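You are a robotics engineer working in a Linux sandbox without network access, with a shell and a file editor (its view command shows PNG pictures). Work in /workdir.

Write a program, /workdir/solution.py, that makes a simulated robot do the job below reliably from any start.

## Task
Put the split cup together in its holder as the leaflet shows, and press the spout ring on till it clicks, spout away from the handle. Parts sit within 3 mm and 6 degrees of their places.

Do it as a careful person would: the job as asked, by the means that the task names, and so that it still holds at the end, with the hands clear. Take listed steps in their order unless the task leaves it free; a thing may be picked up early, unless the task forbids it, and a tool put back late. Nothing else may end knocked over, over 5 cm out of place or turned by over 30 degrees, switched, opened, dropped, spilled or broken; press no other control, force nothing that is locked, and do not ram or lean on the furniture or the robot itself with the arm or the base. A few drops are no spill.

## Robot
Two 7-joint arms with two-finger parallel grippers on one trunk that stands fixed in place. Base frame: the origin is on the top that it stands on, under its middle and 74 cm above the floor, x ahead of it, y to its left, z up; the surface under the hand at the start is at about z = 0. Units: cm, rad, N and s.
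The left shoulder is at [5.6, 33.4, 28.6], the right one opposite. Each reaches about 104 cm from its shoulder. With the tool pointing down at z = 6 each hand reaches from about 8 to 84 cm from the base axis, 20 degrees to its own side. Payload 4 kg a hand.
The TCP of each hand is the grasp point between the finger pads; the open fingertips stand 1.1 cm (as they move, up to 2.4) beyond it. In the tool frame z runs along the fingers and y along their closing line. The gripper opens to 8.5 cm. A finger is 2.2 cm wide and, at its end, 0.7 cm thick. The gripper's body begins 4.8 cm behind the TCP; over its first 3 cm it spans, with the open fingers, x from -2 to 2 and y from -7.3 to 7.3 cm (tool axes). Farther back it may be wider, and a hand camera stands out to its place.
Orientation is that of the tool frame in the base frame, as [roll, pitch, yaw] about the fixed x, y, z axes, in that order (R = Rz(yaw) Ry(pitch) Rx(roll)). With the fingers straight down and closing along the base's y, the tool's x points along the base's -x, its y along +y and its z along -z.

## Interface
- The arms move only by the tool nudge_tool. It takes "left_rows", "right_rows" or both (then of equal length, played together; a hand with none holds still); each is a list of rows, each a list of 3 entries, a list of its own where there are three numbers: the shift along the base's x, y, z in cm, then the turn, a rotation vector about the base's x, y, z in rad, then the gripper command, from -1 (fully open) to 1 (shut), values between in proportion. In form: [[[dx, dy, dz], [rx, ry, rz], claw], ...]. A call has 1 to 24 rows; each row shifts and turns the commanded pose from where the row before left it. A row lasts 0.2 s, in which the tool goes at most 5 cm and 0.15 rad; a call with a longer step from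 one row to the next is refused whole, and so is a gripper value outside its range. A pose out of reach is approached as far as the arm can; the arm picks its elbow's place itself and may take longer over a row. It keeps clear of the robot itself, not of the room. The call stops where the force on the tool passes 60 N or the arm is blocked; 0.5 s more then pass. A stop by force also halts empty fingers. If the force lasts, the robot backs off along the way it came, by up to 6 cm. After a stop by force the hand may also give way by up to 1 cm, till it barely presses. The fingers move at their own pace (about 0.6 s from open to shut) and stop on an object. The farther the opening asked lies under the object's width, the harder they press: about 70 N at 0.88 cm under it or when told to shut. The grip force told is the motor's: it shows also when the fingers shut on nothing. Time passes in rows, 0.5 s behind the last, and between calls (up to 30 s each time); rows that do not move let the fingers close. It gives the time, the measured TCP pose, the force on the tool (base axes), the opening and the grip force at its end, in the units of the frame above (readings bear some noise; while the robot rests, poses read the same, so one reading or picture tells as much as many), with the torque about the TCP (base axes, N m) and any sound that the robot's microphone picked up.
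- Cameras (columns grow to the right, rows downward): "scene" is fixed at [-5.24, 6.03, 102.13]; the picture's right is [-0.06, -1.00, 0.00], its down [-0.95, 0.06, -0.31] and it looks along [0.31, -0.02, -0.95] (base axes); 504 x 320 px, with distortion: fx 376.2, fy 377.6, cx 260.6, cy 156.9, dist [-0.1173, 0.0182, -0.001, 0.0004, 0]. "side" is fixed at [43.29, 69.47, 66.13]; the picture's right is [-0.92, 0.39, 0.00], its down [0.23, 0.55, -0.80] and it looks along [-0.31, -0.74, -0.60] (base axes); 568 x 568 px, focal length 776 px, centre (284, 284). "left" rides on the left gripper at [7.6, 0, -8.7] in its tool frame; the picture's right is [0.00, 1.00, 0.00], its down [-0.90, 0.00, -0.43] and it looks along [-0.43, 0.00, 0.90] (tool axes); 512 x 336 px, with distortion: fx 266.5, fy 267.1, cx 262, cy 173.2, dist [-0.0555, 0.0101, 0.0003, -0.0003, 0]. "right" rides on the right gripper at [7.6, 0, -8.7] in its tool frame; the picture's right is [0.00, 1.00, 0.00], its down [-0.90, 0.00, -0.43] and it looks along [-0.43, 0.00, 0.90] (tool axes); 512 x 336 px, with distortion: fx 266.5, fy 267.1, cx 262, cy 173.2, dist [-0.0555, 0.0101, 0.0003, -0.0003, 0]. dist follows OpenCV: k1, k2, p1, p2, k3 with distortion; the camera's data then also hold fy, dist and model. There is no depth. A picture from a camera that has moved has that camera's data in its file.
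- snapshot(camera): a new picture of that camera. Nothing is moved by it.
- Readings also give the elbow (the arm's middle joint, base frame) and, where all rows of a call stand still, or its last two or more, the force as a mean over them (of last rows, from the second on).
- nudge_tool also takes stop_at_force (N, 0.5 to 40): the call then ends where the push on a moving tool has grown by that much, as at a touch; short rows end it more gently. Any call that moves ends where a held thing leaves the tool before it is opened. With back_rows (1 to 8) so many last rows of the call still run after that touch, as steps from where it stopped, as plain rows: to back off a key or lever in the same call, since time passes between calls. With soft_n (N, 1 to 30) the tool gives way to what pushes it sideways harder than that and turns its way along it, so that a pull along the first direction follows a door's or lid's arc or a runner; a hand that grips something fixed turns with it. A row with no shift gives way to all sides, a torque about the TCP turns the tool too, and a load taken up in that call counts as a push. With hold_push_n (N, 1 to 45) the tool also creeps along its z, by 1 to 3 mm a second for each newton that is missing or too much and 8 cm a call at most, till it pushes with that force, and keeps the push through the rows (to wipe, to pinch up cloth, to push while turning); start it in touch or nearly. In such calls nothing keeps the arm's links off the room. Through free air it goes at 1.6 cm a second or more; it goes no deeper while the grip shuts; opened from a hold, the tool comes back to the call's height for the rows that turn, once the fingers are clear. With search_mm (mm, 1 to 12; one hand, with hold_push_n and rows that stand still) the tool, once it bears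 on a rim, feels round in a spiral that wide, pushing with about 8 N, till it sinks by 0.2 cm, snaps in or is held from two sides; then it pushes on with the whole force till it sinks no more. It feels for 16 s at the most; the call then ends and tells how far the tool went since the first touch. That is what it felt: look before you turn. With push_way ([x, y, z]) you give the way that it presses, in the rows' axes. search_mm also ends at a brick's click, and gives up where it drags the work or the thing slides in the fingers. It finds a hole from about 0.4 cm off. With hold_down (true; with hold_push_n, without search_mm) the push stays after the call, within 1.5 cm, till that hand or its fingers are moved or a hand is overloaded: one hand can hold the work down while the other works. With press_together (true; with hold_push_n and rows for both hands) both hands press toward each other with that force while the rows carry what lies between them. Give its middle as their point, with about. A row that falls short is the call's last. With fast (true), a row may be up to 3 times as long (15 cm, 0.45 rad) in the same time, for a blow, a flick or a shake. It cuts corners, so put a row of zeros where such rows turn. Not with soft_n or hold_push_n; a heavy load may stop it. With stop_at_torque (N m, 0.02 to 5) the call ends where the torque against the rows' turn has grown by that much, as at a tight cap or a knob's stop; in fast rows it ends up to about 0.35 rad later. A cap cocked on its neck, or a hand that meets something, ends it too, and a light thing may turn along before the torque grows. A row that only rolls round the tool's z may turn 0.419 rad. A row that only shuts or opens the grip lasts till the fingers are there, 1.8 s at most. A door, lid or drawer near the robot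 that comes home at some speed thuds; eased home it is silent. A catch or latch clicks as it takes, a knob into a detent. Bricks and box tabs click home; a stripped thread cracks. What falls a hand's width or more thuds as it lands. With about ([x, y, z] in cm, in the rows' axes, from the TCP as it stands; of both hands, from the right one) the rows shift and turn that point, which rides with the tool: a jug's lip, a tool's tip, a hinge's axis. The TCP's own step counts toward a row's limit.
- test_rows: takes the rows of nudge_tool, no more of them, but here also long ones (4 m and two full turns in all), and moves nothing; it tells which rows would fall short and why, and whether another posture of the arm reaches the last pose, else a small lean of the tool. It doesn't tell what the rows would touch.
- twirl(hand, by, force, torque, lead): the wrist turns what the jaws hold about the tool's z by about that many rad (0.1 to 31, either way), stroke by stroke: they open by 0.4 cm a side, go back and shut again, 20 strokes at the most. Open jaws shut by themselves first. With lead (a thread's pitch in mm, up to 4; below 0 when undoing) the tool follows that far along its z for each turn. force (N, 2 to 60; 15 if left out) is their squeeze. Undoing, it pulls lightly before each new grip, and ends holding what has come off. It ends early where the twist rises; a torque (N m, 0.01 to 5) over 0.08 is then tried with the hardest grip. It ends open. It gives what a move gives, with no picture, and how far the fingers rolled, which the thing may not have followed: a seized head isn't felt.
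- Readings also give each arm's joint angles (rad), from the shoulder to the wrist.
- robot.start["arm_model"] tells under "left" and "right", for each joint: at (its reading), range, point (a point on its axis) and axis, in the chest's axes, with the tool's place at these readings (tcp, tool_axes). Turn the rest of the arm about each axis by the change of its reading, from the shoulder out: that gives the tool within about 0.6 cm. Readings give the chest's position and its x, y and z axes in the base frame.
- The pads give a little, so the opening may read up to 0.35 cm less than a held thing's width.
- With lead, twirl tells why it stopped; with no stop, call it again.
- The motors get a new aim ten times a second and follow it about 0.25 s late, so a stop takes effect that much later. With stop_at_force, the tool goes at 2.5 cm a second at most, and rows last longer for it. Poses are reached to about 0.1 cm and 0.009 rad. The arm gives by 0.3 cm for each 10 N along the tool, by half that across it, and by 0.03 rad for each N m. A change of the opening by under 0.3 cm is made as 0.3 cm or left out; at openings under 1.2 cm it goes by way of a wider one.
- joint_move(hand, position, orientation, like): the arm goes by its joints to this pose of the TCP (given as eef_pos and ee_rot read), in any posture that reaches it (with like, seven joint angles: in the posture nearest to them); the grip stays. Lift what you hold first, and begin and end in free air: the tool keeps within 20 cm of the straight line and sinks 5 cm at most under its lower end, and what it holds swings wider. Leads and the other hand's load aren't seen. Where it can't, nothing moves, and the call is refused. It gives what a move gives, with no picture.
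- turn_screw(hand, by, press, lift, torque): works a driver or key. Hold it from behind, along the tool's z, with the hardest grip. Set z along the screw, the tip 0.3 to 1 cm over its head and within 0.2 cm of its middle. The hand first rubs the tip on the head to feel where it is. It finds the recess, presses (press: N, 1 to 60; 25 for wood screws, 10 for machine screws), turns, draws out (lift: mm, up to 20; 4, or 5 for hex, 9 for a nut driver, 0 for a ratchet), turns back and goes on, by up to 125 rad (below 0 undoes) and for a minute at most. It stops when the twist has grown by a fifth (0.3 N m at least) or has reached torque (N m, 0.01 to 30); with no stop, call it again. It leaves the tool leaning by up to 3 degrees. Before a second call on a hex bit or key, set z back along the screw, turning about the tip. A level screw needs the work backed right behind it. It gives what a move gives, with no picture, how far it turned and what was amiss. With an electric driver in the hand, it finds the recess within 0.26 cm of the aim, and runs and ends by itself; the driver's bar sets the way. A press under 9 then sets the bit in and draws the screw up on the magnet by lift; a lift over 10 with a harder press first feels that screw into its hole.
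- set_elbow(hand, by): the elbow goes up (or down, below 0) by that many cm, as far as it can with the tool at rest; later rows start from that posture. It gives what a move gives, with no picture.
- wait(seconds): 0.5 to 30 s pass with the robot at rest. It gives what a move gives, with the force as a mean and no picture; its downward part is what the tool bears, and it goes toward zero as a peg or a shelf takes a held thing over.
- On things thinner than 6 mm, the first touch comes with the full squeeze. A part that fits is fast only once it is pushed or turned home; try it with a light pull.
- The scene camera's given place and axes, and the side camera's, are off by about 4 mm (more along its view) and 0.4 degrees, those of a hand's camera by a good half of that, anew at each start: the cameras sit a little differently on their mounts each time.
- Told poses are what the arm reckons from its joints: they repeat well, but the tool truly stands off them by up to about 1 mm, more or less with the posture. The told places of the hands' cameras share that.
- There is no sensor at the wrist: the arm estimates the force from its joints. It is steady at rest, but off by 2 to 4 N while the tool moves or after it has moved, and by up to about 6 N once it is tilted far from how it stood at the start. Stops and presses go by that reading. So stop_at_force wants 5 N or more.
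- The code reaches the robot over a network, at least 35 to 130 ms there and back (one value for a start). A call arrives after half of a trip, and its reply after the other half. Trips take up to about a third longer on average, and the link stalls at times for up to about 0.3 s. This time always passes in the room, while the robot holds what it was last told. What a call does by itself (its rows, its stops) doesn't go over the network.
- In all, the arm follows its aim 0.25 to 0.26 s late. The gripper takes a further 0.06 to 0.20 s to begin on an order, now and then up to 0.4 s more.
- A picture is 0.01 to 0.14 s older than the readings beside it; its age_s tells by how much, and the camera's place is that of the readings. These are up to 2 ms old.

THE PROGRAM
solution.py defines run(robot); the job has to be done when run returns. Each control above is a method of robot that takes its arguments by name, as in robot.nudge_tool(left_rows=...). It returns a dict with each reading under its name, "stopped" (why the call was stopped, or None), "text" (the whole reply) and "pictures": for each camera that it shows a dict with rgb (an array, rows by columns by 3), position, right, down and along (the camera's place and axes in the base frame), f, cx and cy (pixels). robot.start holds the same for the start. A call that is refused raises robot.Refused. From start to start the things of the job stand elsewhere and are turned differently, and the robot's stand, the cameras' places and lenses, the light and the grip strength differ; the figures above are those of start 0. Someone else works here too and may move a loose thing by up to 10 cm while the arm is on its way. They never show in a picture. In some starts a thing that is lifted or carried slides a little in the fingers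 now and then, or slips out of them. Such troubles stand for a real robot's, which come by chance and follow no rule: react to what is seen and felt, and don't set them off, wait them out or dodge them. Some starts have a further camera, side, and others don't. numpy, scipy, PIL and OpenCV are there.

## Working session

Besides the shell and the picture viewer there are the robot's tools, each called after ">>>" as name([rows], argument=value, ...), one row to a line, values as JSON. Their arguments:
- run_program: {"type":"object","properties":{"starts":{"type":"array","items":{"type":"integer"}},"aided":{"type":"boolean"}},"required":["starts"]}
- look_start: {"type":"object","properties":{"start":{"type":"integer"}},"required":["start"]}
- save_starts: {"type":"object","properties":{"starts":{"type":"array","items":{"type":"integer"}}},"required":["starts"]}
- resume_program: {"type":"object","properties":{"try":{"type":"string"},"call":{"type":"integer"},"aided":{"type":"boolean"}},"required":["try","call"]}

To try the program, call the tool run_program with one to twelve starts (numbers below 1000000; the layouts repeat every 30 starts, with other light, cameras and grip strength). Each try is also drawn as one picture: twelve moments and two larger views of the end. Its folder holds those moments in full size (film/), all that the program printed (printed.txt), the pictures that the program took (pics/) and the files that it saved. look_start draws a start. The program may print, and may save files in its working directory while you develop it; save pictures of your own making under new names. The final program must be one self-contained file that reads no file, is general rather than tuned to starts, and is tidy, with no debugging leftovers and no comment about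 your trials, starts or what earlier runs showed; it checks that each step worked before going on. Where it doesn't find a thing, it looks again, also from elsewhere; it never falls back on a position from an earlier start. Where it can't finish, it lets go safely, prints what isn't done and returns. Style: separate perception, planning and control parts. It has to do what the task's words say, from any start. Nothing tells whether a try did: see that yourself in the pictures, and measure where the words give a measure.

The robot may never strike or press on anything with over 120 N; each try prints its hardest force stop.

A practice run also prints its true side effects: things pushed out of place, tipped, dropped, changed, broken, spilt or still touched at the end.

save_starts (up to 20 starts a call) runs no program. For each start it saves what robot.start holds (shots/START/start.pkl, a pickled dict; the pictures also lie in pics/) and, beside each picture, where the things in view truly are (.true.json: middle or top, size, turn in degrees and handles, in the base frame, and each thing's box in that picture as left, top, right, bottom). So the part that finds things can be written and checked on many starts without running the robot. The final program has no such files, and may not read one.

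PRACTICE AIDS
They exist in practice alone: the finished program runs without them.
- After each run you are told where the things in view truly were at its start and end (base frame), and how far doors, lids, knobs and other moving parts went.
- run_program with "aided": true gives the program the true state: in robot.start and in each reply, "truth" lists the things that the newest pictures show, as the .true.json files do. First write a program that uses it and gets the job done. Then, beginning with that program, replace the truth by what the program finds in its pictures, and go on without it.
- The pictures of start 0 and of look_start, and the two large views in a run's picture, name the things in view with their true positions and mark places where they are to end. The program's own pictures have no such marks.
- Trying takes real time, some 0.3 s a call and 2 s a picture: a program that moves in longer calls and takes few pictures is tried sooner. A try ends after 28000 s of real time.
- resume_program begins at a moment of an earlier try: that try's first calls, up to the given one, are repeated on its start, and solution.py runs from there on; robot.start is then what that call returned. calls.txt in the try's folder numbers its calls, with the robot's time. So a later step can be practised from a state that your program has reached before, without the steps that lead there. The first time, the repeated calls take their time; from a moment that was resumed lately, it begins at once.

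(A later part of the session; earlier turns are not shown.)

View /workdir/v/m0.png

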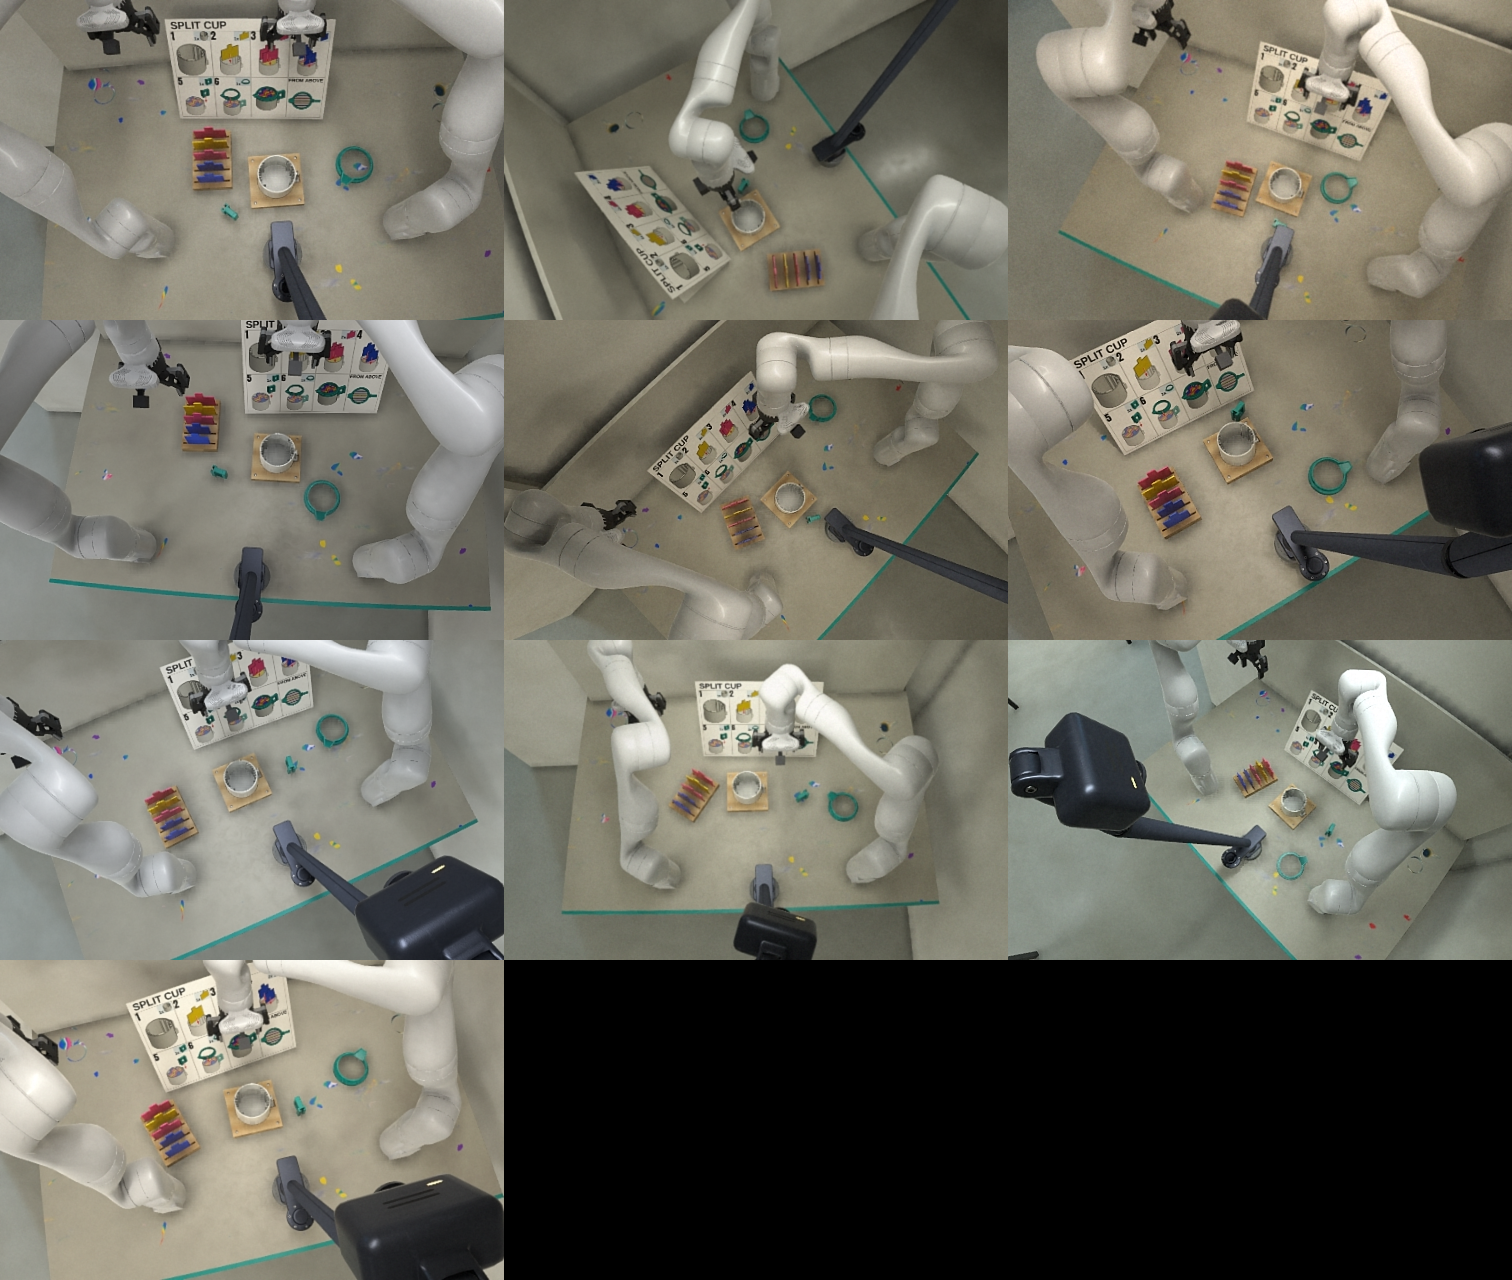

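View /workdir/v/a.png

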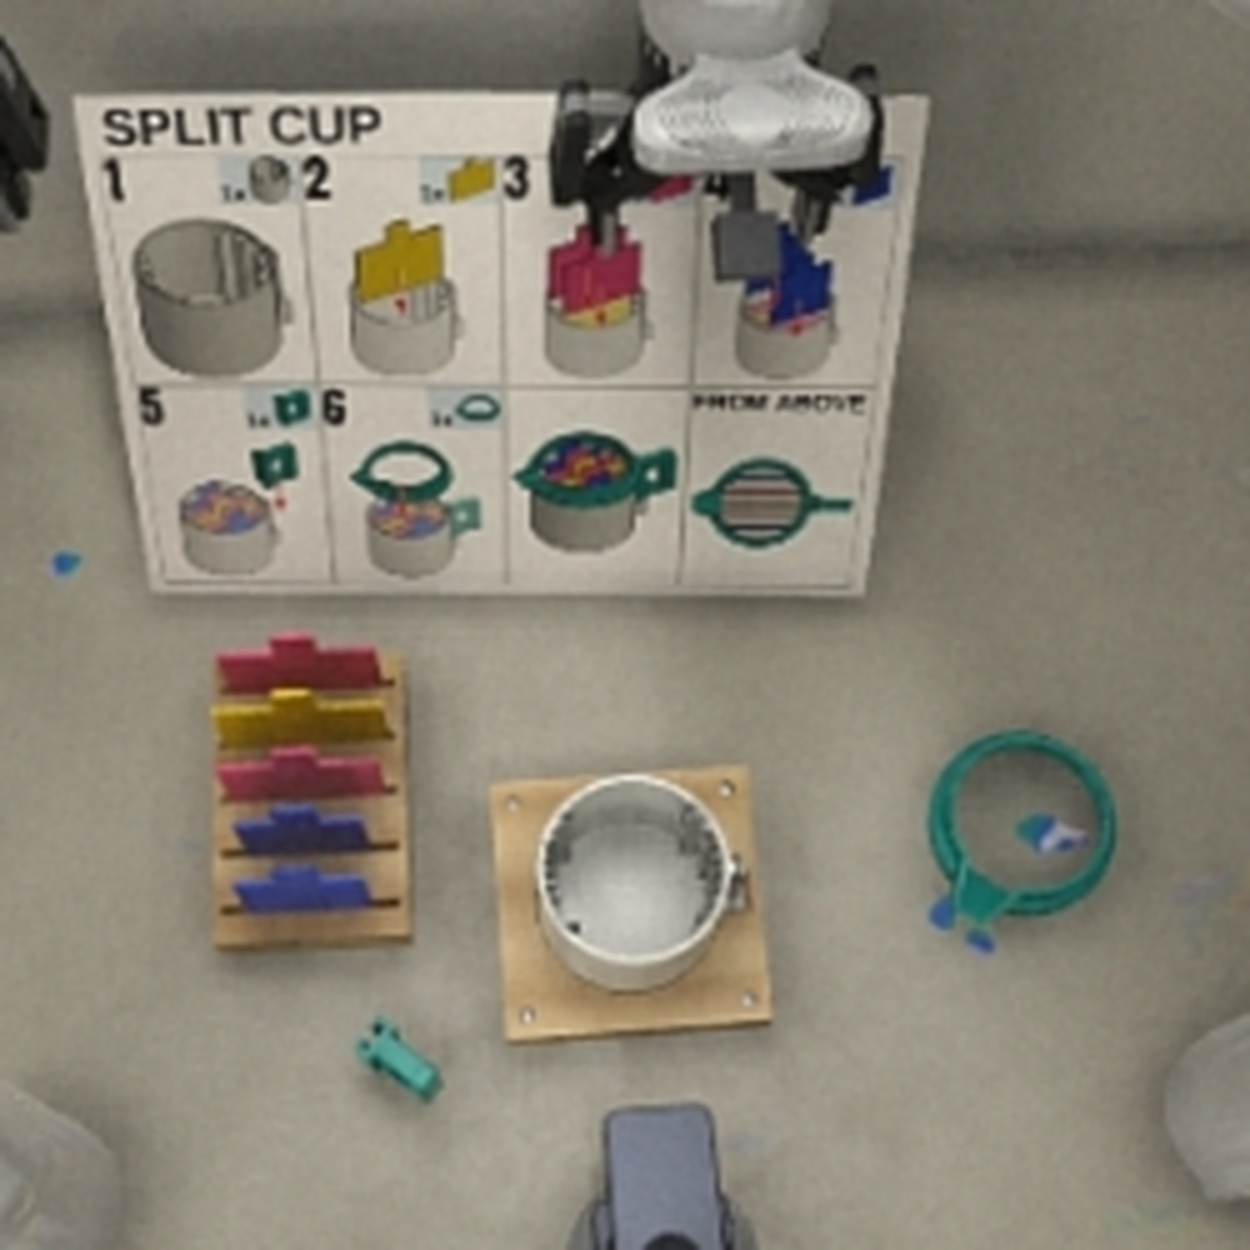

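View /workdir/v/b.png

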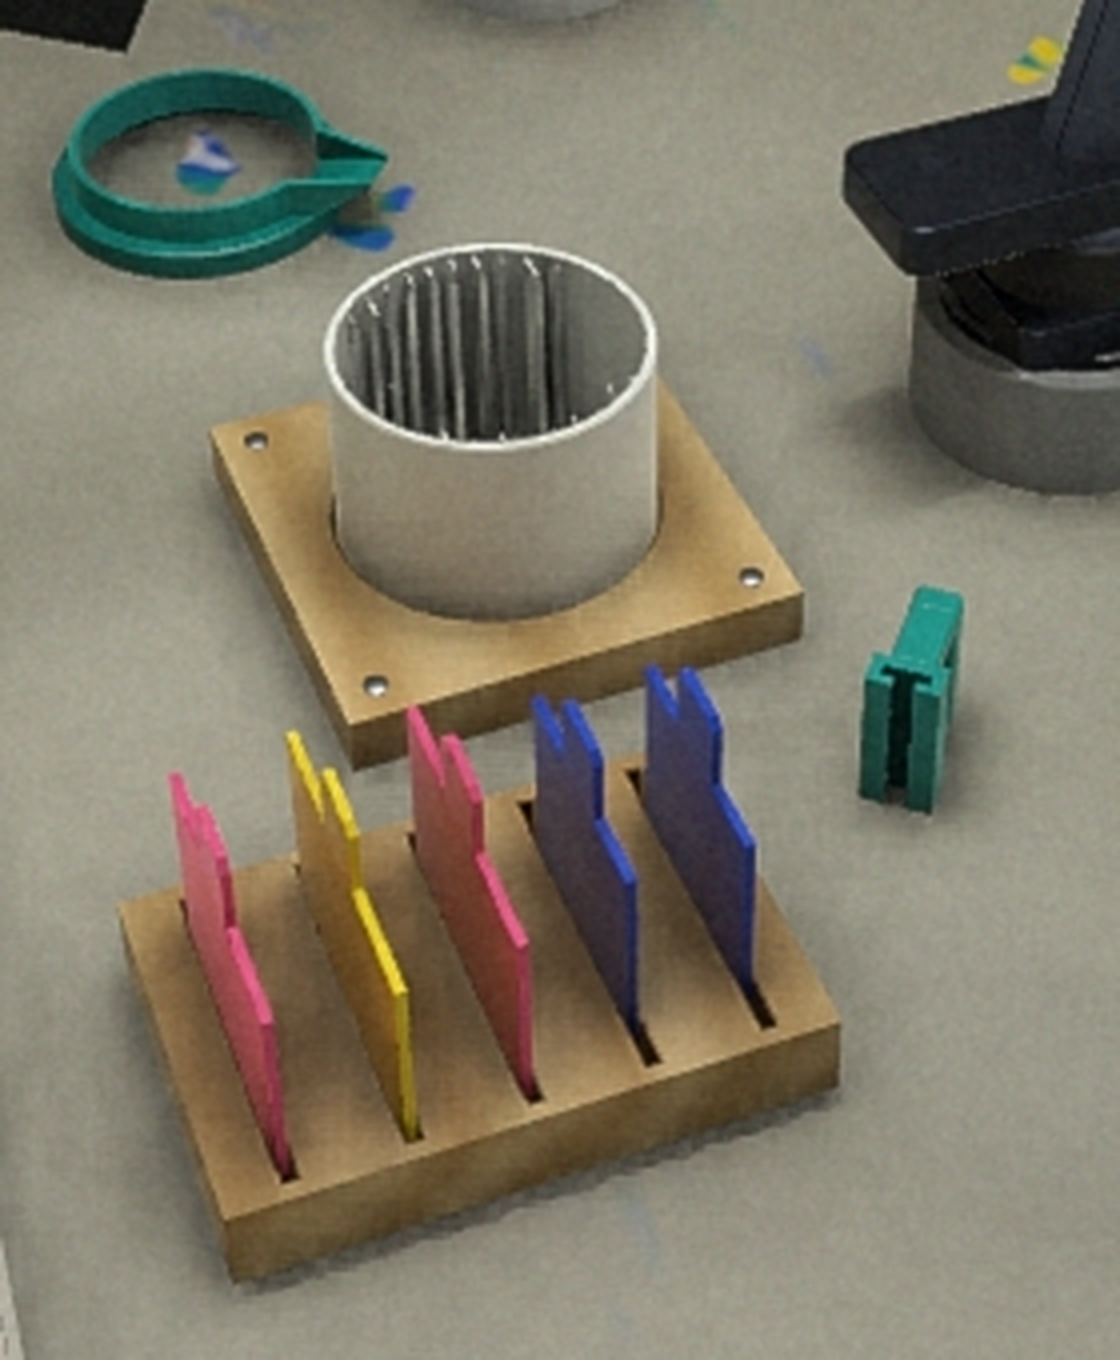

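View /workdir/v/c.png

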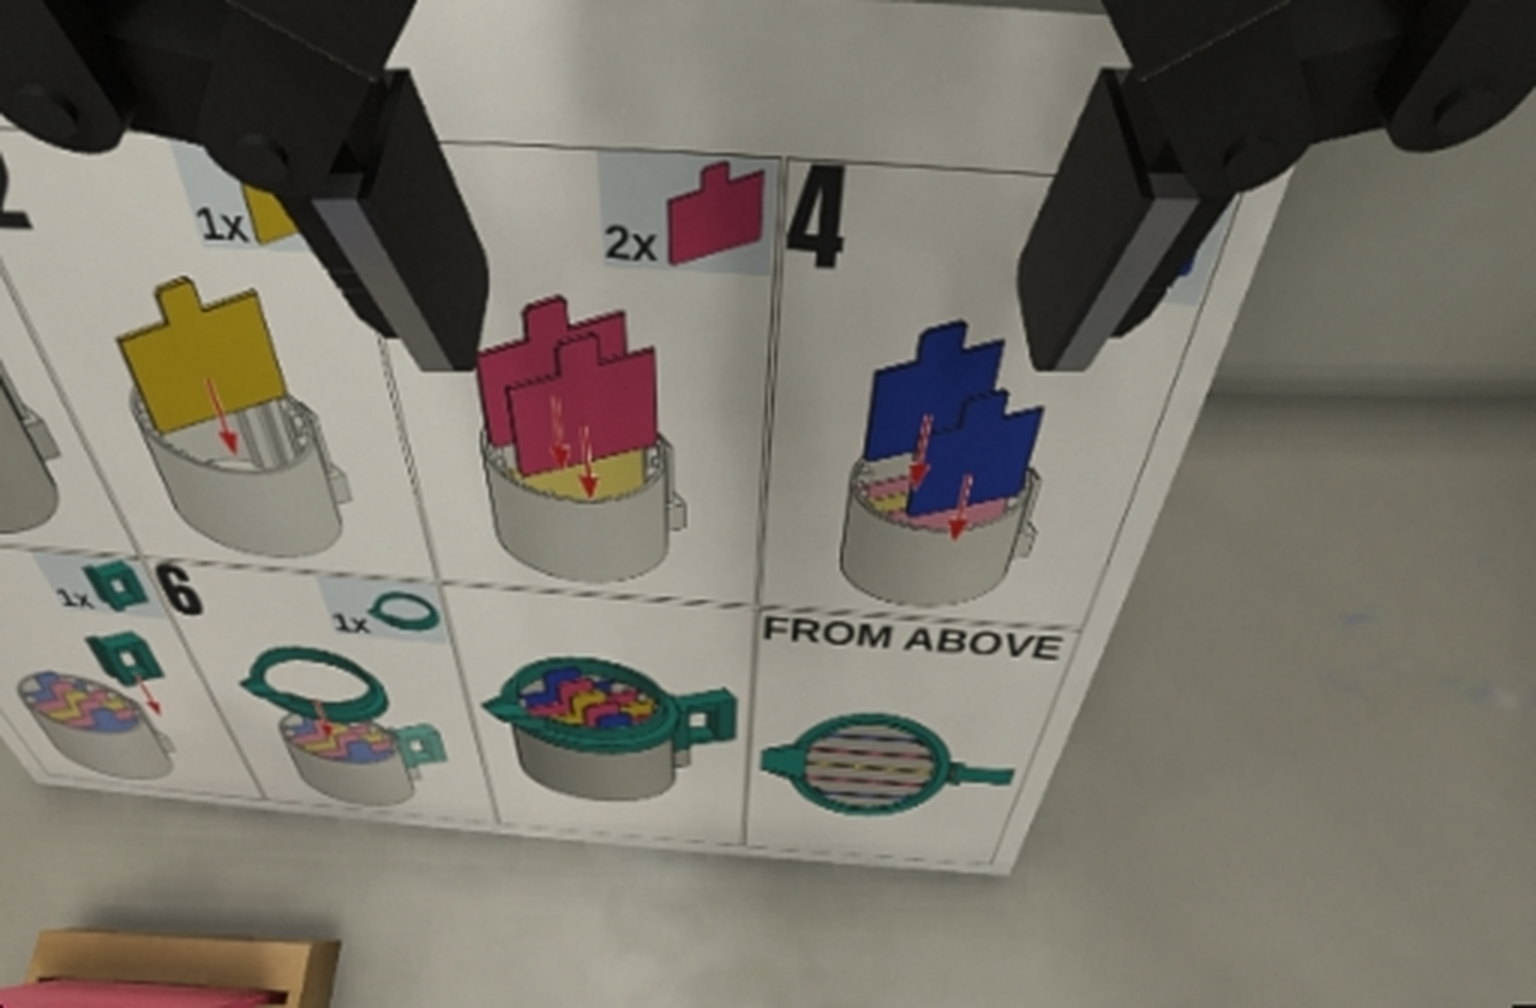

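```bash
cd /workdir; python3 -c "
import json,pickle
for s in range(30):
    t=json.load(open(f'shots/{s}/pics/000_scene.true.json'))['things']
    d=pickle.load(open(f'shots/{s}/start.pkl','rb'))
    g={x['name']:x for x in t}
    def f(n):
        x=g.get(n)
        return '%s(%5.1f %5.1f %4d)'%(n.split()[-1][:4],x['centre'][0],x['centre'][1],x['yaw']) if x else n+' none'
    r=g['divider rack']
    import numpy as np
    a=np.radians(r['yaw']); u=np.array([-np.sin(a),np.cos(a)])
    ds=sorted([(np.dot(np.array(x['centre'][:2])-r['centre'][:2],u),x['name'][0]) for x in t if x['name'].endswith('divider')])
    print('%2d'%s, 'S' if 'side' in d['pictures'] else '-', f('split cup'),f('divider rack'),f('cup handle'),f('spout ring'),f('cup leaflet'),''.join(b for a,b in ds), g['split cup']['size'], len(t))
"
```

```text
 0 S cup( 20.0  -0.6 -180) rack( 27.1  17.3  -91) hand( 11.8  12.8  138) ring( 22.5 -22.2 -128) leaf( 48.9   4.7  -95) nnmwm [10.0, 11.2, 8.0] 10
 1 S cup( 35.0   4.4 -180) rack( 30.9  25.7 -116) hand( 31.2  -5.1  -61) ring( 16.9 -22.3  -10) leaf( 59.9  -5.9  -78) nnmwm [10.0, 11.2, 8.0] 10
 2 S cup( 20.0   4.4 -180) rack( 14.1  20.1  -85) hand(  8.1   2.0  177) ring( 27.3 -11.9   39) leaf( 48.0   5.0  -89) nnmwm [10.0, 11.2, 8.0] 10
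 3 S cup( 35.0  -5.6 -180) rack( 44.1  18.9  -88) hand( 28.9  11.6  164) ring( 22.8 -19.0  -96) leaf( 60.3 -14.6  -86) nnmwm [10.0, 11.2, 8.0] 10
 4 S cup( 20.0   4.4 -180) rack( 26.2  22.2 -115) hand(  9.2   4.0  152) ring( 34.5 -28.1 -178) leaf( 48.6   9.2  -90) nnmwm [10.0, 11.2, 8.0] 10
 5 S cup( 30.0  -0.6 -180) rack( 25.9  23.2  -89) hand( 39.8  -5.8 -153) ring( 11.1 -18.6   -6) leaf( 54.4   7.5  -90) nnmwm [10.0, 11.2, 8.0] 10
 6 S cup( 25.0   4.4 -180) rack( 23.6  29.3  -86) hand( 24.0 -11.0  -96) ring( 29.2 -28.6 -133) leaf( 50.1  -6.4  -92) nnmwm [10.0, 11.2, 8.0] 10
 7 S cup( 35.0   4.4 -180) rack( 34.0  24.2 -124) hand( 32.2 -14.4   31) ring( 29.0 -28.6  136) leaf( 58.5   0.0  -92) nnmwm [10.0, 11.2, 8.0] 10
 8 S cup( 25.0  -0.6 -180) rack( 22.6  20.2 -104) hand( 28.1 -18.0  -76) ring(  7.3 -16.7   66) leaf( 53.9   1.8  -85) nnmwm [10.0, 11.2, 8.0] 10
 9 S cup( 25.0   4.4 -180) rack( 23.1  29.7  -71) hand( 22.4  -8.2  -81) ring( 31.3 -27.4   41) leaf( 48.2   9.7  -82) nnmwm [10.0, 11.2, 8.0] 10
10 S cup( 25.0   4.4 -180) rack( 32.3  20.8  -87) hand( 41.7   5.8  153) ring( 25.2 -23.3   18) leaf( 55.9   2.4  -90) nnmwm [10.0, 11.2, 8.0] 10
11 S cup( 20.0   4.4 -180) rack( 26.8  29.2 -119) hand(  4.8 -10.5  -36) ring( 28.2 -13.1  -26) leaf( 49.6   5.8  -91) nnmwm [10.0, 11.2, 8.0] 10
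12 S cup( 30.0  -0.6 -180) rack( 22.8  27.0 -103) hand( 19.9  -3.1  -19) ring( 20.7 -19.6  -84) leaf( 49.7 -10.0  -94) nnmwm [10.0, 11.2, 8.0] 10
13 S cup( 30.0   4.4 -180) rack( 24.3  26.4 -129) hand( 12.9   0.7  179) ring( 33.7 -22.4   -2) leaf( 50.9  15.1  -99) nnmwm [10.0, 11.2, 8.0] 10
14 S cup( 35.0  -5.6 -180) rack( 28.3  12.3 -120) hand( 46.4 -14.2   34) ring( 16.0 -12.0 -179) leaf( 64.7  -5.3  -87) nnmwm [10.0, 11.2, 8.0] 10
15 S cup( 30.0   4.4 -180) rack( 22.1  26.4  -90) hand( 41.5   4.1 -176) ring( 35.5 -16.3  -28) leaf( 55.3   0.7  -90) nnmwm [10.0, 11.2, 8.0] 10
16 S cup( 25.0  -5.6 -180) rack( 25.7  18.7  -93) hand( 20.5 -16.4   87) ring( 24.8 -33.8  -58) leaf( 50.2  -6.4  -94) nnmwm [10.0, 11.2, 8.0] 10Traceback (most recent call last):
  File "<string>", line 10, in <module>
    r=g['divider rack']
      ~^^^^^^^^^^^^^^^^
KeyError: 'divider rack'
```

View /workdir/v/m1.png

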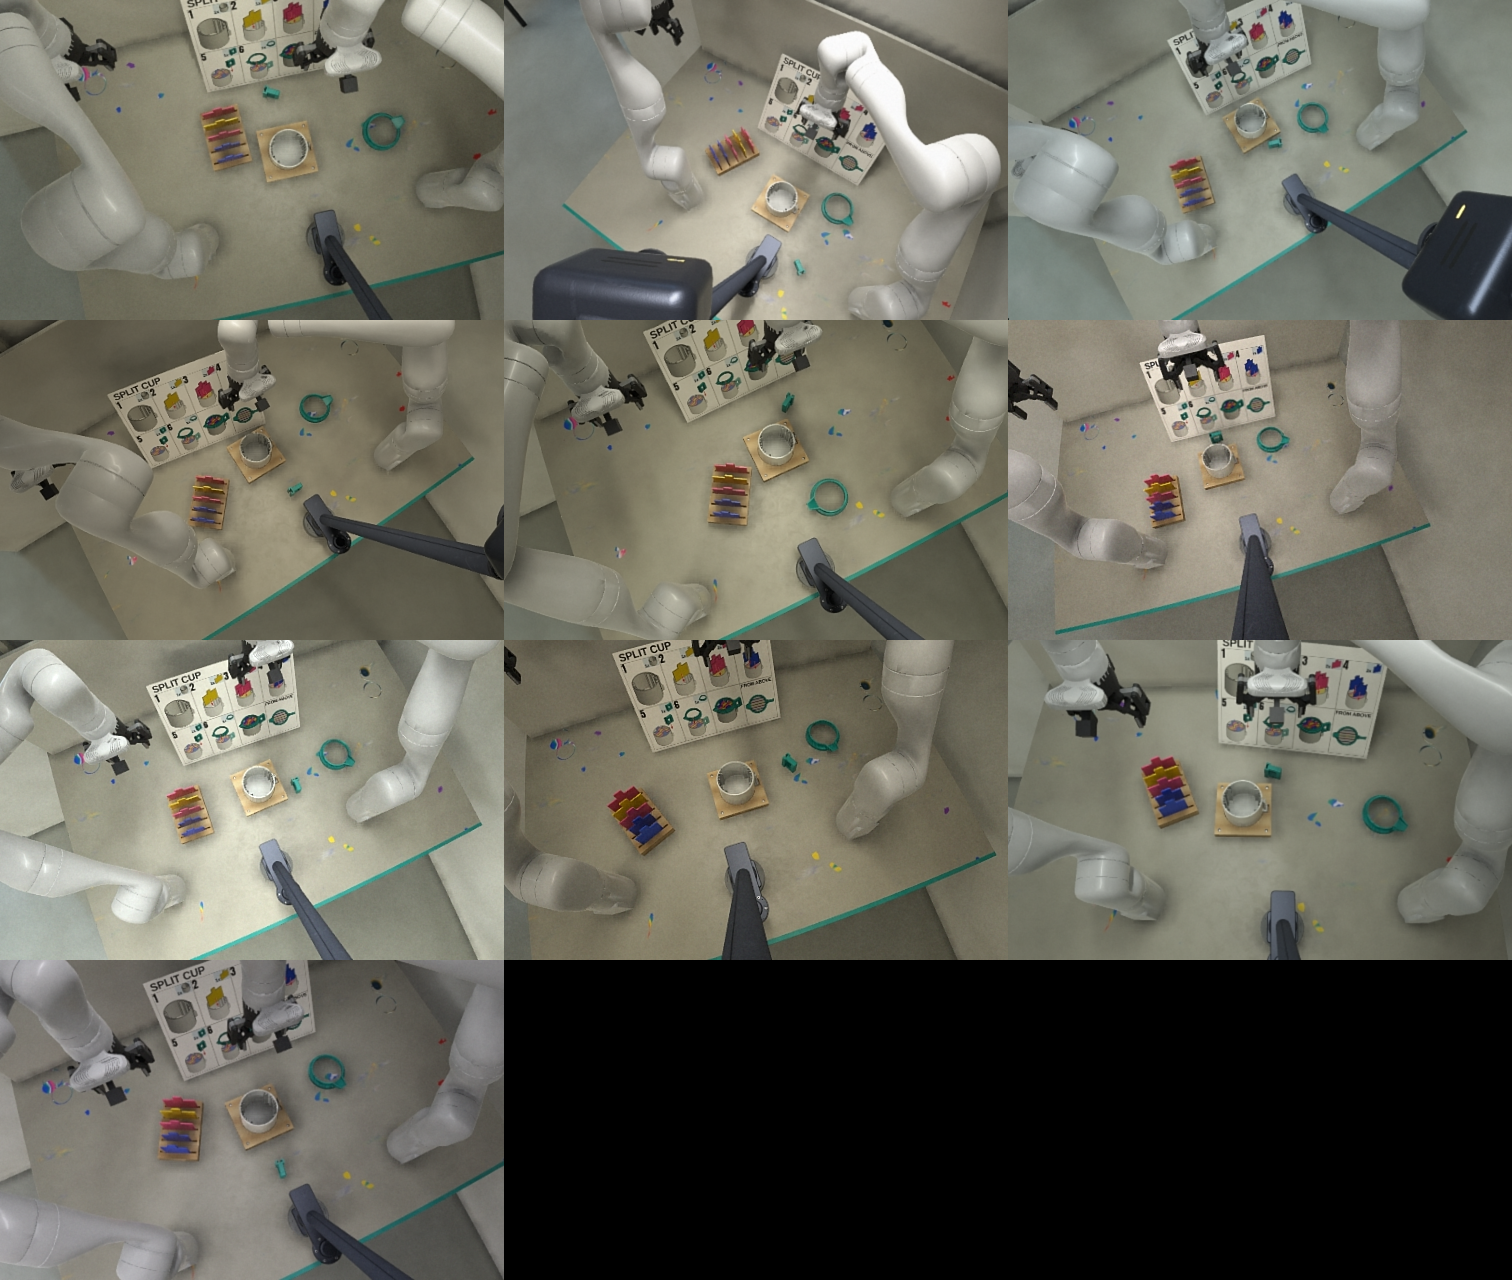

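View /workdir/v/m2.png

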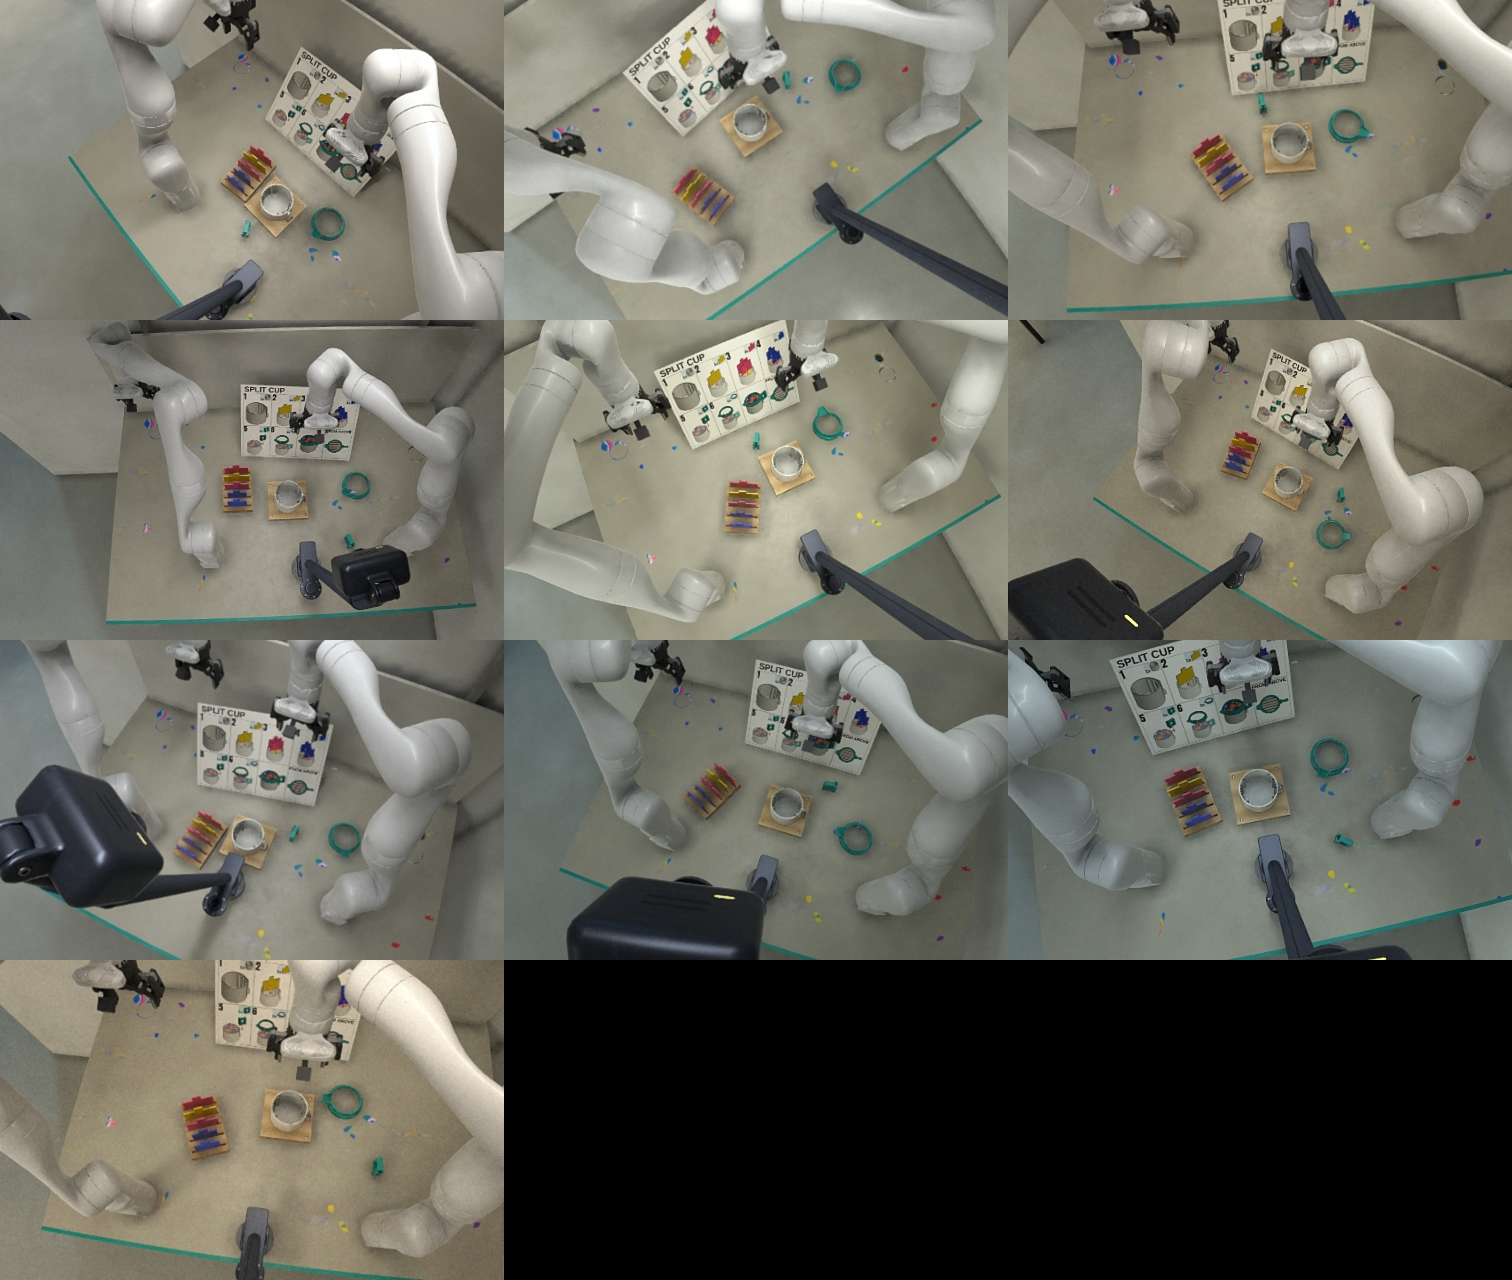

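>>> look_start(start=2)

```text
time_s: 0.0
left_eef_pos: [38.21, 46.68, 35.75]
left_ee_rot: [-3.141, 0.002, -3.14]
left_force: [0.0, 0.0, 0.0]
left_torque: [0.0, 0.0, 0.0]
left_width: 8.52
left_finger_force: 0.0
left_joint angles: [0.017, 0.084, 0.469, 1.616, -0.038, 1.45, -2.688]
left_elbow: [9.8, 33.51, 70.51]
right_eef_pos: [37.57, 2.16, 33.1]
right_ee_rot: [3.141, 0.0, 3.14]
right_force: [0.0, 0.0, 0.0]
right_torque: [0.0, 0.0, 0.0]
right_width: 8.52
right_finger_force: 0.0
right_joint angles: [0.894, 0.387, 0.091, 1.293, -0.035, 1.461, 2.334]
right_elbow: [16.39, -20.91, 67.52]
chest position: [0.01, -0.01, 28.59]
chest axes: [[1.0, 0.0, 0.0], [0.0, 1.0, 0.0], [0.0, 0.0, 1.0]]
pictures: runs/003_start2/pics/000_scene.png, runs/003_start2/pics/000_right.png, runs/003_start2/pics/000_left.png, runs/003_start2/pics/000_side.png
```

```bash
cd /workdir; cat > truth.py <<'E'
import json,pickle,glob
import numpy as np
def truth(s):
    out={}
    for f in glob.glob(f'/workdir/shots/{s}/pics/*.true.json'):
        for x in json.load(open(f))['things']:
            out[(x['name'],tuple(x['centre']))]=x
    return list(out.values())
def start(s): return pickle.load(open(f'/workdir/shots/{s}/start.pkl','rb'))
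E
python3 -c "
from truth import *
for s in range(17,30):
    t=truth(s); d=start(s)
    g={x['name']:x for x in t}
    def f(n):
        x=g.get(n)
        return '%s(%5.1f %5.1f %4d)'%(n.split()[-1][:4],x['centre'][0],x['centre'][1],x['yaw']) if x else n+' none'
    ds=sorted([(x['centre'][0],x['name'][0]) for x in t if x['name'].endswith('divider')])
    print('%2d'%s, 'S' if 'side' in d['pictures'] else '-', f('split cup'),f('divider rack'),f('cup handle'),f('spout ring'),f('cup leaflet'),''.join(b for a,b in ds),len(t))
for s in range(0,30,3):
    d=start(s); p=d['pictures']; print(s,[ (c,p[c]['rgb'].shape,p[c]['f']) for c in p], p['side']['position'] if 'side' in p else None, d['left_eef_pos'],d['right_eef_pos'], d['left_ee_rot'])
"
```

```text
17 S cup( 25.0  -5.6 -180) divider rack none hand( 27.6 -21.9  117) ring( 34.0 -35.8  -81) leaf( 55.0  -4.2  -90) nnmwm 9
18 S cup( 30.0   9.4 -180) rack( 34.3  30.1  -66) hand( 40.4   2.4  163) ring( 28.8 -27.3  -40) leaf( 57.7  -3.9  -96) nnmwm 10
19 S cup( 30.0  -0.6 -180) rack( 35.2  21.1 -116) hand( 14.0   0.9   80) ring( 33.5 -23.8  -76) leaf( 57.8  -6.2  -92) nnmwm 10
20 S cup( 25.0   9.4 -180) rack( 26.3  24.0  -83) hand( 13.1  10.9  -58) ring( 32.3  -5.7  -96) leaf( 55.6  15.1  -90) nnmwm 10
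21 S cup( 35.0   4.4 -180) rack( 25.4  29.3  -72) hand( 40.7 -12.8   63) ring( 31.7 -29.5 -150) leaf( 57.6   5.4  -81) nnmwm 10
22 S cup( 30.0  -0.6 -180) rack( 25.7  19.7  -58) hand( 44.0   6.7  -82) ring( 35.3 -18.8  -34) leaf( 59.0  -4.9  -88) nnmwm 10
23 S cup( 25.0   4.4 -180) rack( 29.6  23.4  -90) hand(  8.4 -16.0  -72) ring( 29.5 -21.0 -149) leaf( 51.7  -0.1  -95) nnmwm 10
24 S cup( 30.0  -5.6 -180) rack( 24.0  13.6 -119) hand( 42.5   0.1 -121) ring( 38.7 -25.5   85) leaf( 59.9   0.3  -89) nnmwm 10
25 S cup( 30.0  -0.6 -180) rack( 31.9  21.7  -80) hand( 36.2 -19.2  -62) ring( 21.9 -23.2   21) leaf( 57.3   5.8  -95) nnmwm 10
26 S cup( 15.0  -0.6 -180) divider rack none hand( 22.7 -12.9   88) ring( 27.8 -29.2  -73) leaf( 41.0   6.7  -79) nnmwm 9
27 S cup( 25.0  -0.6 -180) rack( 23.9  25.3 -115) hand( 37.2 -11.8   10) ring( 23.0 -23.5  176) leaf( 54.9   0.0  -90) nnmwm 10
28 S cup( 20.0  -0.6 -180) rack( 21.7  18.0  -78) hand(  3.0 -19.4  144) ring( 26.2 -20.9 -124) leaf( 48.4   7.3  -85) nnmwm 10
29 S cup( 35.0  -5.6 -180) rack( 28.2  18.3  -68) hand( 23.0 -31.5  -90) ring( 41.8 -20.7 -178) leaf( 65.5  -1.1  -91) nnmwm 10
0 [('scene', (320, 504, 3), 376.2), ('right', (336, 512, 3), 266.5), ('left', (336, 512, 3), 266.5), ('side', (568, 568, 3), 776.5)] [43.29 69.47 66.13] [44.84, 30.78, 33.75] [45.72, -4.83, 27.23] [3.141, 0.002, 3.142]
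3 [('scene', (320, 504, 3), 352.1), ('right', (336, 512, 3), 266.5), ('left', (336, 512, 3), 266.5), ('side', (568, 568, 3), 681.0)] [ 46.06 -72.38  66.06] [39.95, 22.81, 31.25] [45.52, -6.62, 36.61] [-3.14, 0.0, -3.14]
6 [('scene', (320, 504, 3), 365.8), ('right', (336, 512, 3), 266.5), ('left', (336, 512, 3), 266.5), ('side', (568, 568, 3), 563.6)] [11.16 81.91 75.46] [42.8, 45.86, 37.34] [37.45, 3.32, 30.01] [3.142, 0.0, 3.141]
9 [('scene', (320, 504, 3), 398.0), ('right', (336, 512, 3), 266.5), ('left', (336, 512, 3), 266.5), ('side', (568, 568, 3), 652.1)] [57.92 46.49 98.89] [35.59, 51.61, 33.75] [37.23, 5.27, 24.58] [3.142, 0.0, 3.142]
12 [('scene', (320, 504, 3), 325.6), ('right', (336, 512, 3), 266.5), ('left', (336, 512, 3), 266.5), ('side', (568, 568, 3), 573.5)] [-29.85 -33.96  80.21] [39.62, 48.61, 30.3] [37.56, 2.16, 34.54] [-3.141, 0.0, -3.141]
15 [('scene', (320, 504, 3), 243.8), ('right', (336, 512, 3), 266.5), ('left', (336, 512, 3), 266.5), ('side', (568, 568, 3), 780.3)] [  7.1  151.67 106.91] [42.15, 46.4, 35.61] [37.48, 3.22, 35.17] [-3.141, 0.002, -3.141]
18 [('scene', (320, 504, 3), 398.0), ('right', (336, 512, 3), 266.5), ('left', (336, 512, 3), 266.5), ('side', (568, 568, 3), 610.3)] [55.26 52.15 82.92] [33.18, 31.85, 37.22] [37.52, 2.19, 34.51] [3.131, -0.002, -3.14]
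21 [('scene', (320, 504, 3), 360.2), ('right', (336, 512, 3), 266.5), ('left', (336, 512, 3), 266.5), ('side', (568, 568, 3), 572.8)] [-18.68  85.56  45.49] [43.96, 47.78, 35.47] [37.62, 1.95, 34.08] [-3.141, 0.0, 3.141]
24 [('scene', (320, 504, 3), 313.9), ('right', (336, 512, 3), 266.5), ('left', (336, 512, 3), 266.5), ('side', (568, 568, 3), 761.6)] [-31.17  50.13  60.54] [46.98, 27.32, 32.28] [43.75, -14.1, 26.99] [-3.141, 0.002, 3.141]
27 [('scene', (320, 504, 3), 329.5), ('right', (336, 512, 3), 266.5), ('left', (336, 512, 3), 266.5), ('side', (568, 568, 3), 600.0)] [28.9  85.67 63.28] [44.68, 44.46, 27.82] [37.57, -1.89, 27.6] [3.14, -0.003, -3.142]
```

View /workdir/runs/003_start2/pics/000_side.png

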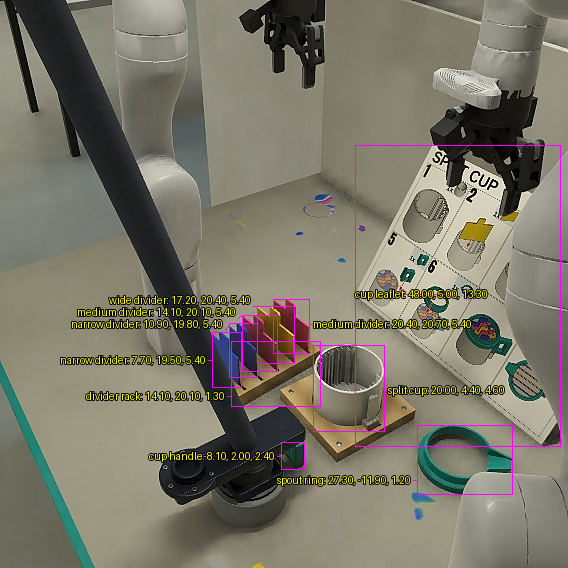

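```bash
mkdir -p /workdir/dev; cd /workdir; cat > dev/lib0.py <<'E'
import numpy as np, pickle, time
from scipy.spatial.transform import Rotation as Rot
CAM_POS=np.array([7.6,0,-8.7])
def rz(a): return Rot.from_rotvec([0,0,a]).as_matrix()
def ry(a): return Rot.from_rotvec([0,a,0]).as_matrix()
def rx(a): return Rot.from_rotvec([a,0,0]).as_matrix()
DOWN=np.diag([-1.,1.,-1.])
def down(yaw,pitch=0): return rz(yaw)@ry(pitch)@DOWN
class Arm:
    def __init__(s,robot,side,st):
        s.r=robot; s.side=side; s.st=st; s.grip=-1; s.sync()
    def sync(s):
        s.p=s.pos(); s.R=s.rot()
    def get(s,k): return s.st['last'][s.side+'_'+k]
    def pos(s): return np.array(s.get('eef_pos'),float)
    def rot(s): return Rot.from_euler('xyz',s.get('ee_rot')).as_matrix()
    def rows(s,p,R,grip,step=4.5,astep=0.14):
        d=np.array(p)-s.p; w=Rot.from_matrix(R@s.R.T).as_rotvec()
        n=max(1,int(np.ceil(np.linalg.norm(d)/step)),int(np.ceil(np.linalg.norm(w)/astep)))
        return [[(d/n).tolist(),(w/n).tolist(),grip] for _ in range(n)]
    def go(s,p=None,R=None,grip=None,step=4.5,hold=0,**kw):
        if p is None:p=s.p
        if R is None:R=s.R
        if grip is not None: s.grip=grip
        rows=s.rows(p,R,s.grip,step)+[[[0,0,0],[0,0,0],s.grip]]*hold
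        for i in range(0,len(rows),24):
            r=s.r.nudge_tool(**{s.side+'_rows':rows[i:i+24]},**kw); s.st['last']=r
            if r['stopped']: break
        err=s.pos()-p; ea=np.linalg.norm(Rot.from_matrix(s.rot()@R.T).as_rotvec())
        print(s.side,'go',np.round(p,2),'err',np.round(err,2),round(ea,3),'F',s.get('force'),'T',s.get('torque'),'w',s.get('width'),s.get('finger_force'),'stop',r['stopped'],'t',r['time_s'], 'pics',list(r.get('pictures',{})))
        s.sync()
        return r
    def look(s,target,yaw,tilt,dist):
        "camera looks at target; tilt 0 = straight down"
        R=down(yaw,0.445-tilt)
        al=R@np.array([-0.43,0,0.903])
        return s.go(np.array(target)-al*dist-R@CAM_POS,R)
    def snap(s):
        r=s.r.snapshot(camera=s.side); return r['pictures'][s.side]
def things(r): 
    return r['truth']
E
cat > dev/e1.py <<'E'
def run(robot):
    st={'last':robot.start}
    L=Arm(robot,'left',st); R=Arm(robot,'right',st)
    print(robot.start['truth'])
    r=R.go([35,-4,32])
    print(r['text']); print(r.keys())
    R.look([20,0,8.6],0,0,20); R.snap()
    R.look([20,0,8.6],0,0.445,22); R.snap()
    R.look([20,0,8.6],np.pi/2,0.445,22); R.snap()
    R.look([20,-5,5],np.pi/2,0.8,21); R.snap()
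    R.go(R.p+[0,0,10])
    R.look([20,-5.5,8],np.pi/2,0.0,16); R.snap()
    R.go(R.p+[0,0,10])
    R.look([22.5,-22,1],0,0.0,20); R.snap()
    R.look([22.5,-22,1],0,0.7,20); R.snap()
    R.go([30,-30,30],down(0))
    L.go([35,25,34])
    L.look([27,17,9],0,0,22); L.snap()
    L.look([27,17,6],0,0.6,25); L.snap()
    L.look([27,17,6],-np.pi/2,0.2,25); L.snap()
    L.look([11.8,12.8,4],-np.pi/2,0.0,24); L.snap()
    L.look([11.8,12.8,4],-np.pi/2,0.4,24); L.snap()
    r=robot.snapshot(camera='side'); print(r['text'])
E
cat dev/lib0.py dev/e1.py > solution.py
```

```text
(no output)
```

>>> run_program(starts=[0], aided=true)

```text
start 0: the program ran to its end; ended at 35 s after 30 calls; force stops 0; side effects: none; picture: runs/004_start0/film.png
truly, at the start (base frame, cm): medium divider middle [27.1, 17.3, 5.4], turned 179.0 degrees; narrow divider middle [20.7, 17.4, 5.4], turned 179.0 degrees; wide divider middle [30.3, 17.2, 5.4], turned 179.0 degrees; medium divider middle [33.5, 17.2, 5.4], turned 179.0 degrees; narrow divider middle [23.9, 17.3, 5.4], turned 179.0 degrees; cup handle middle [11.8, 12.8, 2.4], turned 138.0 degrees; spout ring middle [22.5, -22.2, 1.2], turned -128.0 degrees; cup leaflet middle [48.9, 4.7, 13.3], turned -95.0 degrees; split cup middle [20.0, -0.6, 4.6], turned -180.0 degrees; divider rack middle [27.1, 17.3, 1.3], turned -91.0 degrees
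truly, at the end (base frame, cm): medium divider middle [27.1, 17.3, 5.4], turned 179.0 degrees; narrow divider middle [20.7, 17.4, 5.4], turned 179.0 degrees; wide divider middle [30.3, 17.2, 5.4], turned 179.0 degrees; medium divider middle [33.5, 17.2, 5.4], turned 179.0 degrees; narrow divider middle [23.9, 17.3, 5.4], turned 179.0 degrees; cup handle middle [11.8, 12.8, 2.4], turned 138.0 degrees; spout ring middle [22.5, -22.2, 1.2], turned -128.0 degrees; split cup middle [20.0, -0.6, 4.6], turned -180.0 degrees; divider rack middle [27.1, 17.3, 1.3], turned -91.0 degrees; cup leaflet middle [48.9, 4.7, 13.3], turned -95.0 degrees
ot', 'left_force', 'left_torque', 'left_width', 'left_finger_force', 'left_joint angles', 'left_elbow', 'right_eef_pos', 'right_ee_rot', 'right_force', 'right_torque', 'right_width', 'right_finger_force', 'right_joint angles', 'right_elbow', "right joints allow a turn about the tool's z of", 'chest position', 'chest axes', 'truth', 'pictures'])
right go [23.13  0.   17.48] err [0.03 0.06 0.01] 0.004 F [0.7, -1.2, -1.6] T [0.2, 0.44, -0.03] w 8.53 0.0 stop None t 3.0 pics []
right go [18.14  0.   19.77] err [ 0.07 -0.05 -0.01] 0.005 F [1.3, -0.7, -0.2] T [0.16, 0.34, -0.02] w 8.53 0.1 stop None t 4.7 pics []
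right go [20.   -1.86 19.77] err [0.07 0.05 0.  ] 0.003 F [1.2, -0.8, -1.0] T [0.01, 0.6, 0.2] w 8.53 0.0 stop None t 8.1 pics []
right go [20.   -9.91 14.13] err [-0.07 -0.    0.04] 0.005 F [2.0, -0.7, -0.3] T [-0.23, 0.51, 0.18] w 8.53 0.1 stop None t 9.7 pics []
right go [19.93 -9.91 24.17] err [ 0.01 -0.06 -0.06] 0.002 F [0.6, -1.4, 0.3] T [-0.07, 0.24, -0.23] w 8.53 0.1 stop None t 11.1 pics []
right go [20.   -2.38 12.88] err [-0.03  0.06 -0.04] 0.009 F [1.7, 0.0, -0.1] T [-0.04, 0.42, -0.32] w 8.53 0.0 stop None t 13.3 pics []
right go [19.97 -2.32 22.84] err [-0.01 -0.03  0.11] 0.007 F [1.3, 0.5, 0.1] T [-0.35, 0.41, -0.12] w 8.53 0.0 stop None t 14.6 pics []
right go [ 25.63 -22.     9.88] err [-0.02 -0.04 -0.03] 0.008 F [0.5, -1.2, -0.3] T [-0.09, 0.37, -0.09] w 8.53 0.0 stop None t 17.6 pics []
right go [ 19.17 -22.     9.81] err [2.73 0.05 0.01] 0.292 F [1.2, -0.3, -1.7] T [0.09, 0.5, -0.15] w 8.53 0.1 stop None t 19.1 pics []
right go [ 30 -30  30] err [0.02 0.04 0.  ] 0.007 F [1.2, 0.9, -0.6] T [-0.26, 0.35, -0.11] w 8.53 0.2 stop None t 21.9 pics []
left go [35 25 34] err [-0.02 -0.03 -0.03] 0.004 F [0.6, -0.4, -1.5] T [-0.04, 0.27, 0.03] w 8.53 0.0 stop None t 23.1 pics []
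left go [30.13 17.   19.88] err [ 0.01 -0.01  0.04] 0.006 F [0.4, -0.7, -1.4] T [-0.17, 0.14, -0.08] w 8.53 0.0 stop None t 25.4 pics []
left go [21.75 17.   19.22] err [0.01 0.04 0.02] 0.007 F [2.0, -0.7, -1.7] T [0.08, 0.31, 0.17] w 8.53 0.1 stop None t 27.6 pics []
left go [27.   16.69 20.22] err [ 0.1  -0.01 -0.02] 0.006 F [1.5, -1.0, -0.4] T [-0.03, 0.11, 0.14] w 8.53 0.1 stop None t 30.9 pics []
left go [11.8   9.67 16.88] err [-0.09  0.01 -0.02] 0.007 F [0.7, -1.6, 0.0] T [0.17, 0.12, 0.02] w 8.53 0.1 stop None t 32.5 pics []
left go [11.8  14.93 17.08] err [0.08 0.01 0.03] 0.004 F [1.1, -1.0, -1.4] T [0.0, 0.07, -0.07] w 8.53 0.1 stop None t 34.6 pics []
taken
```

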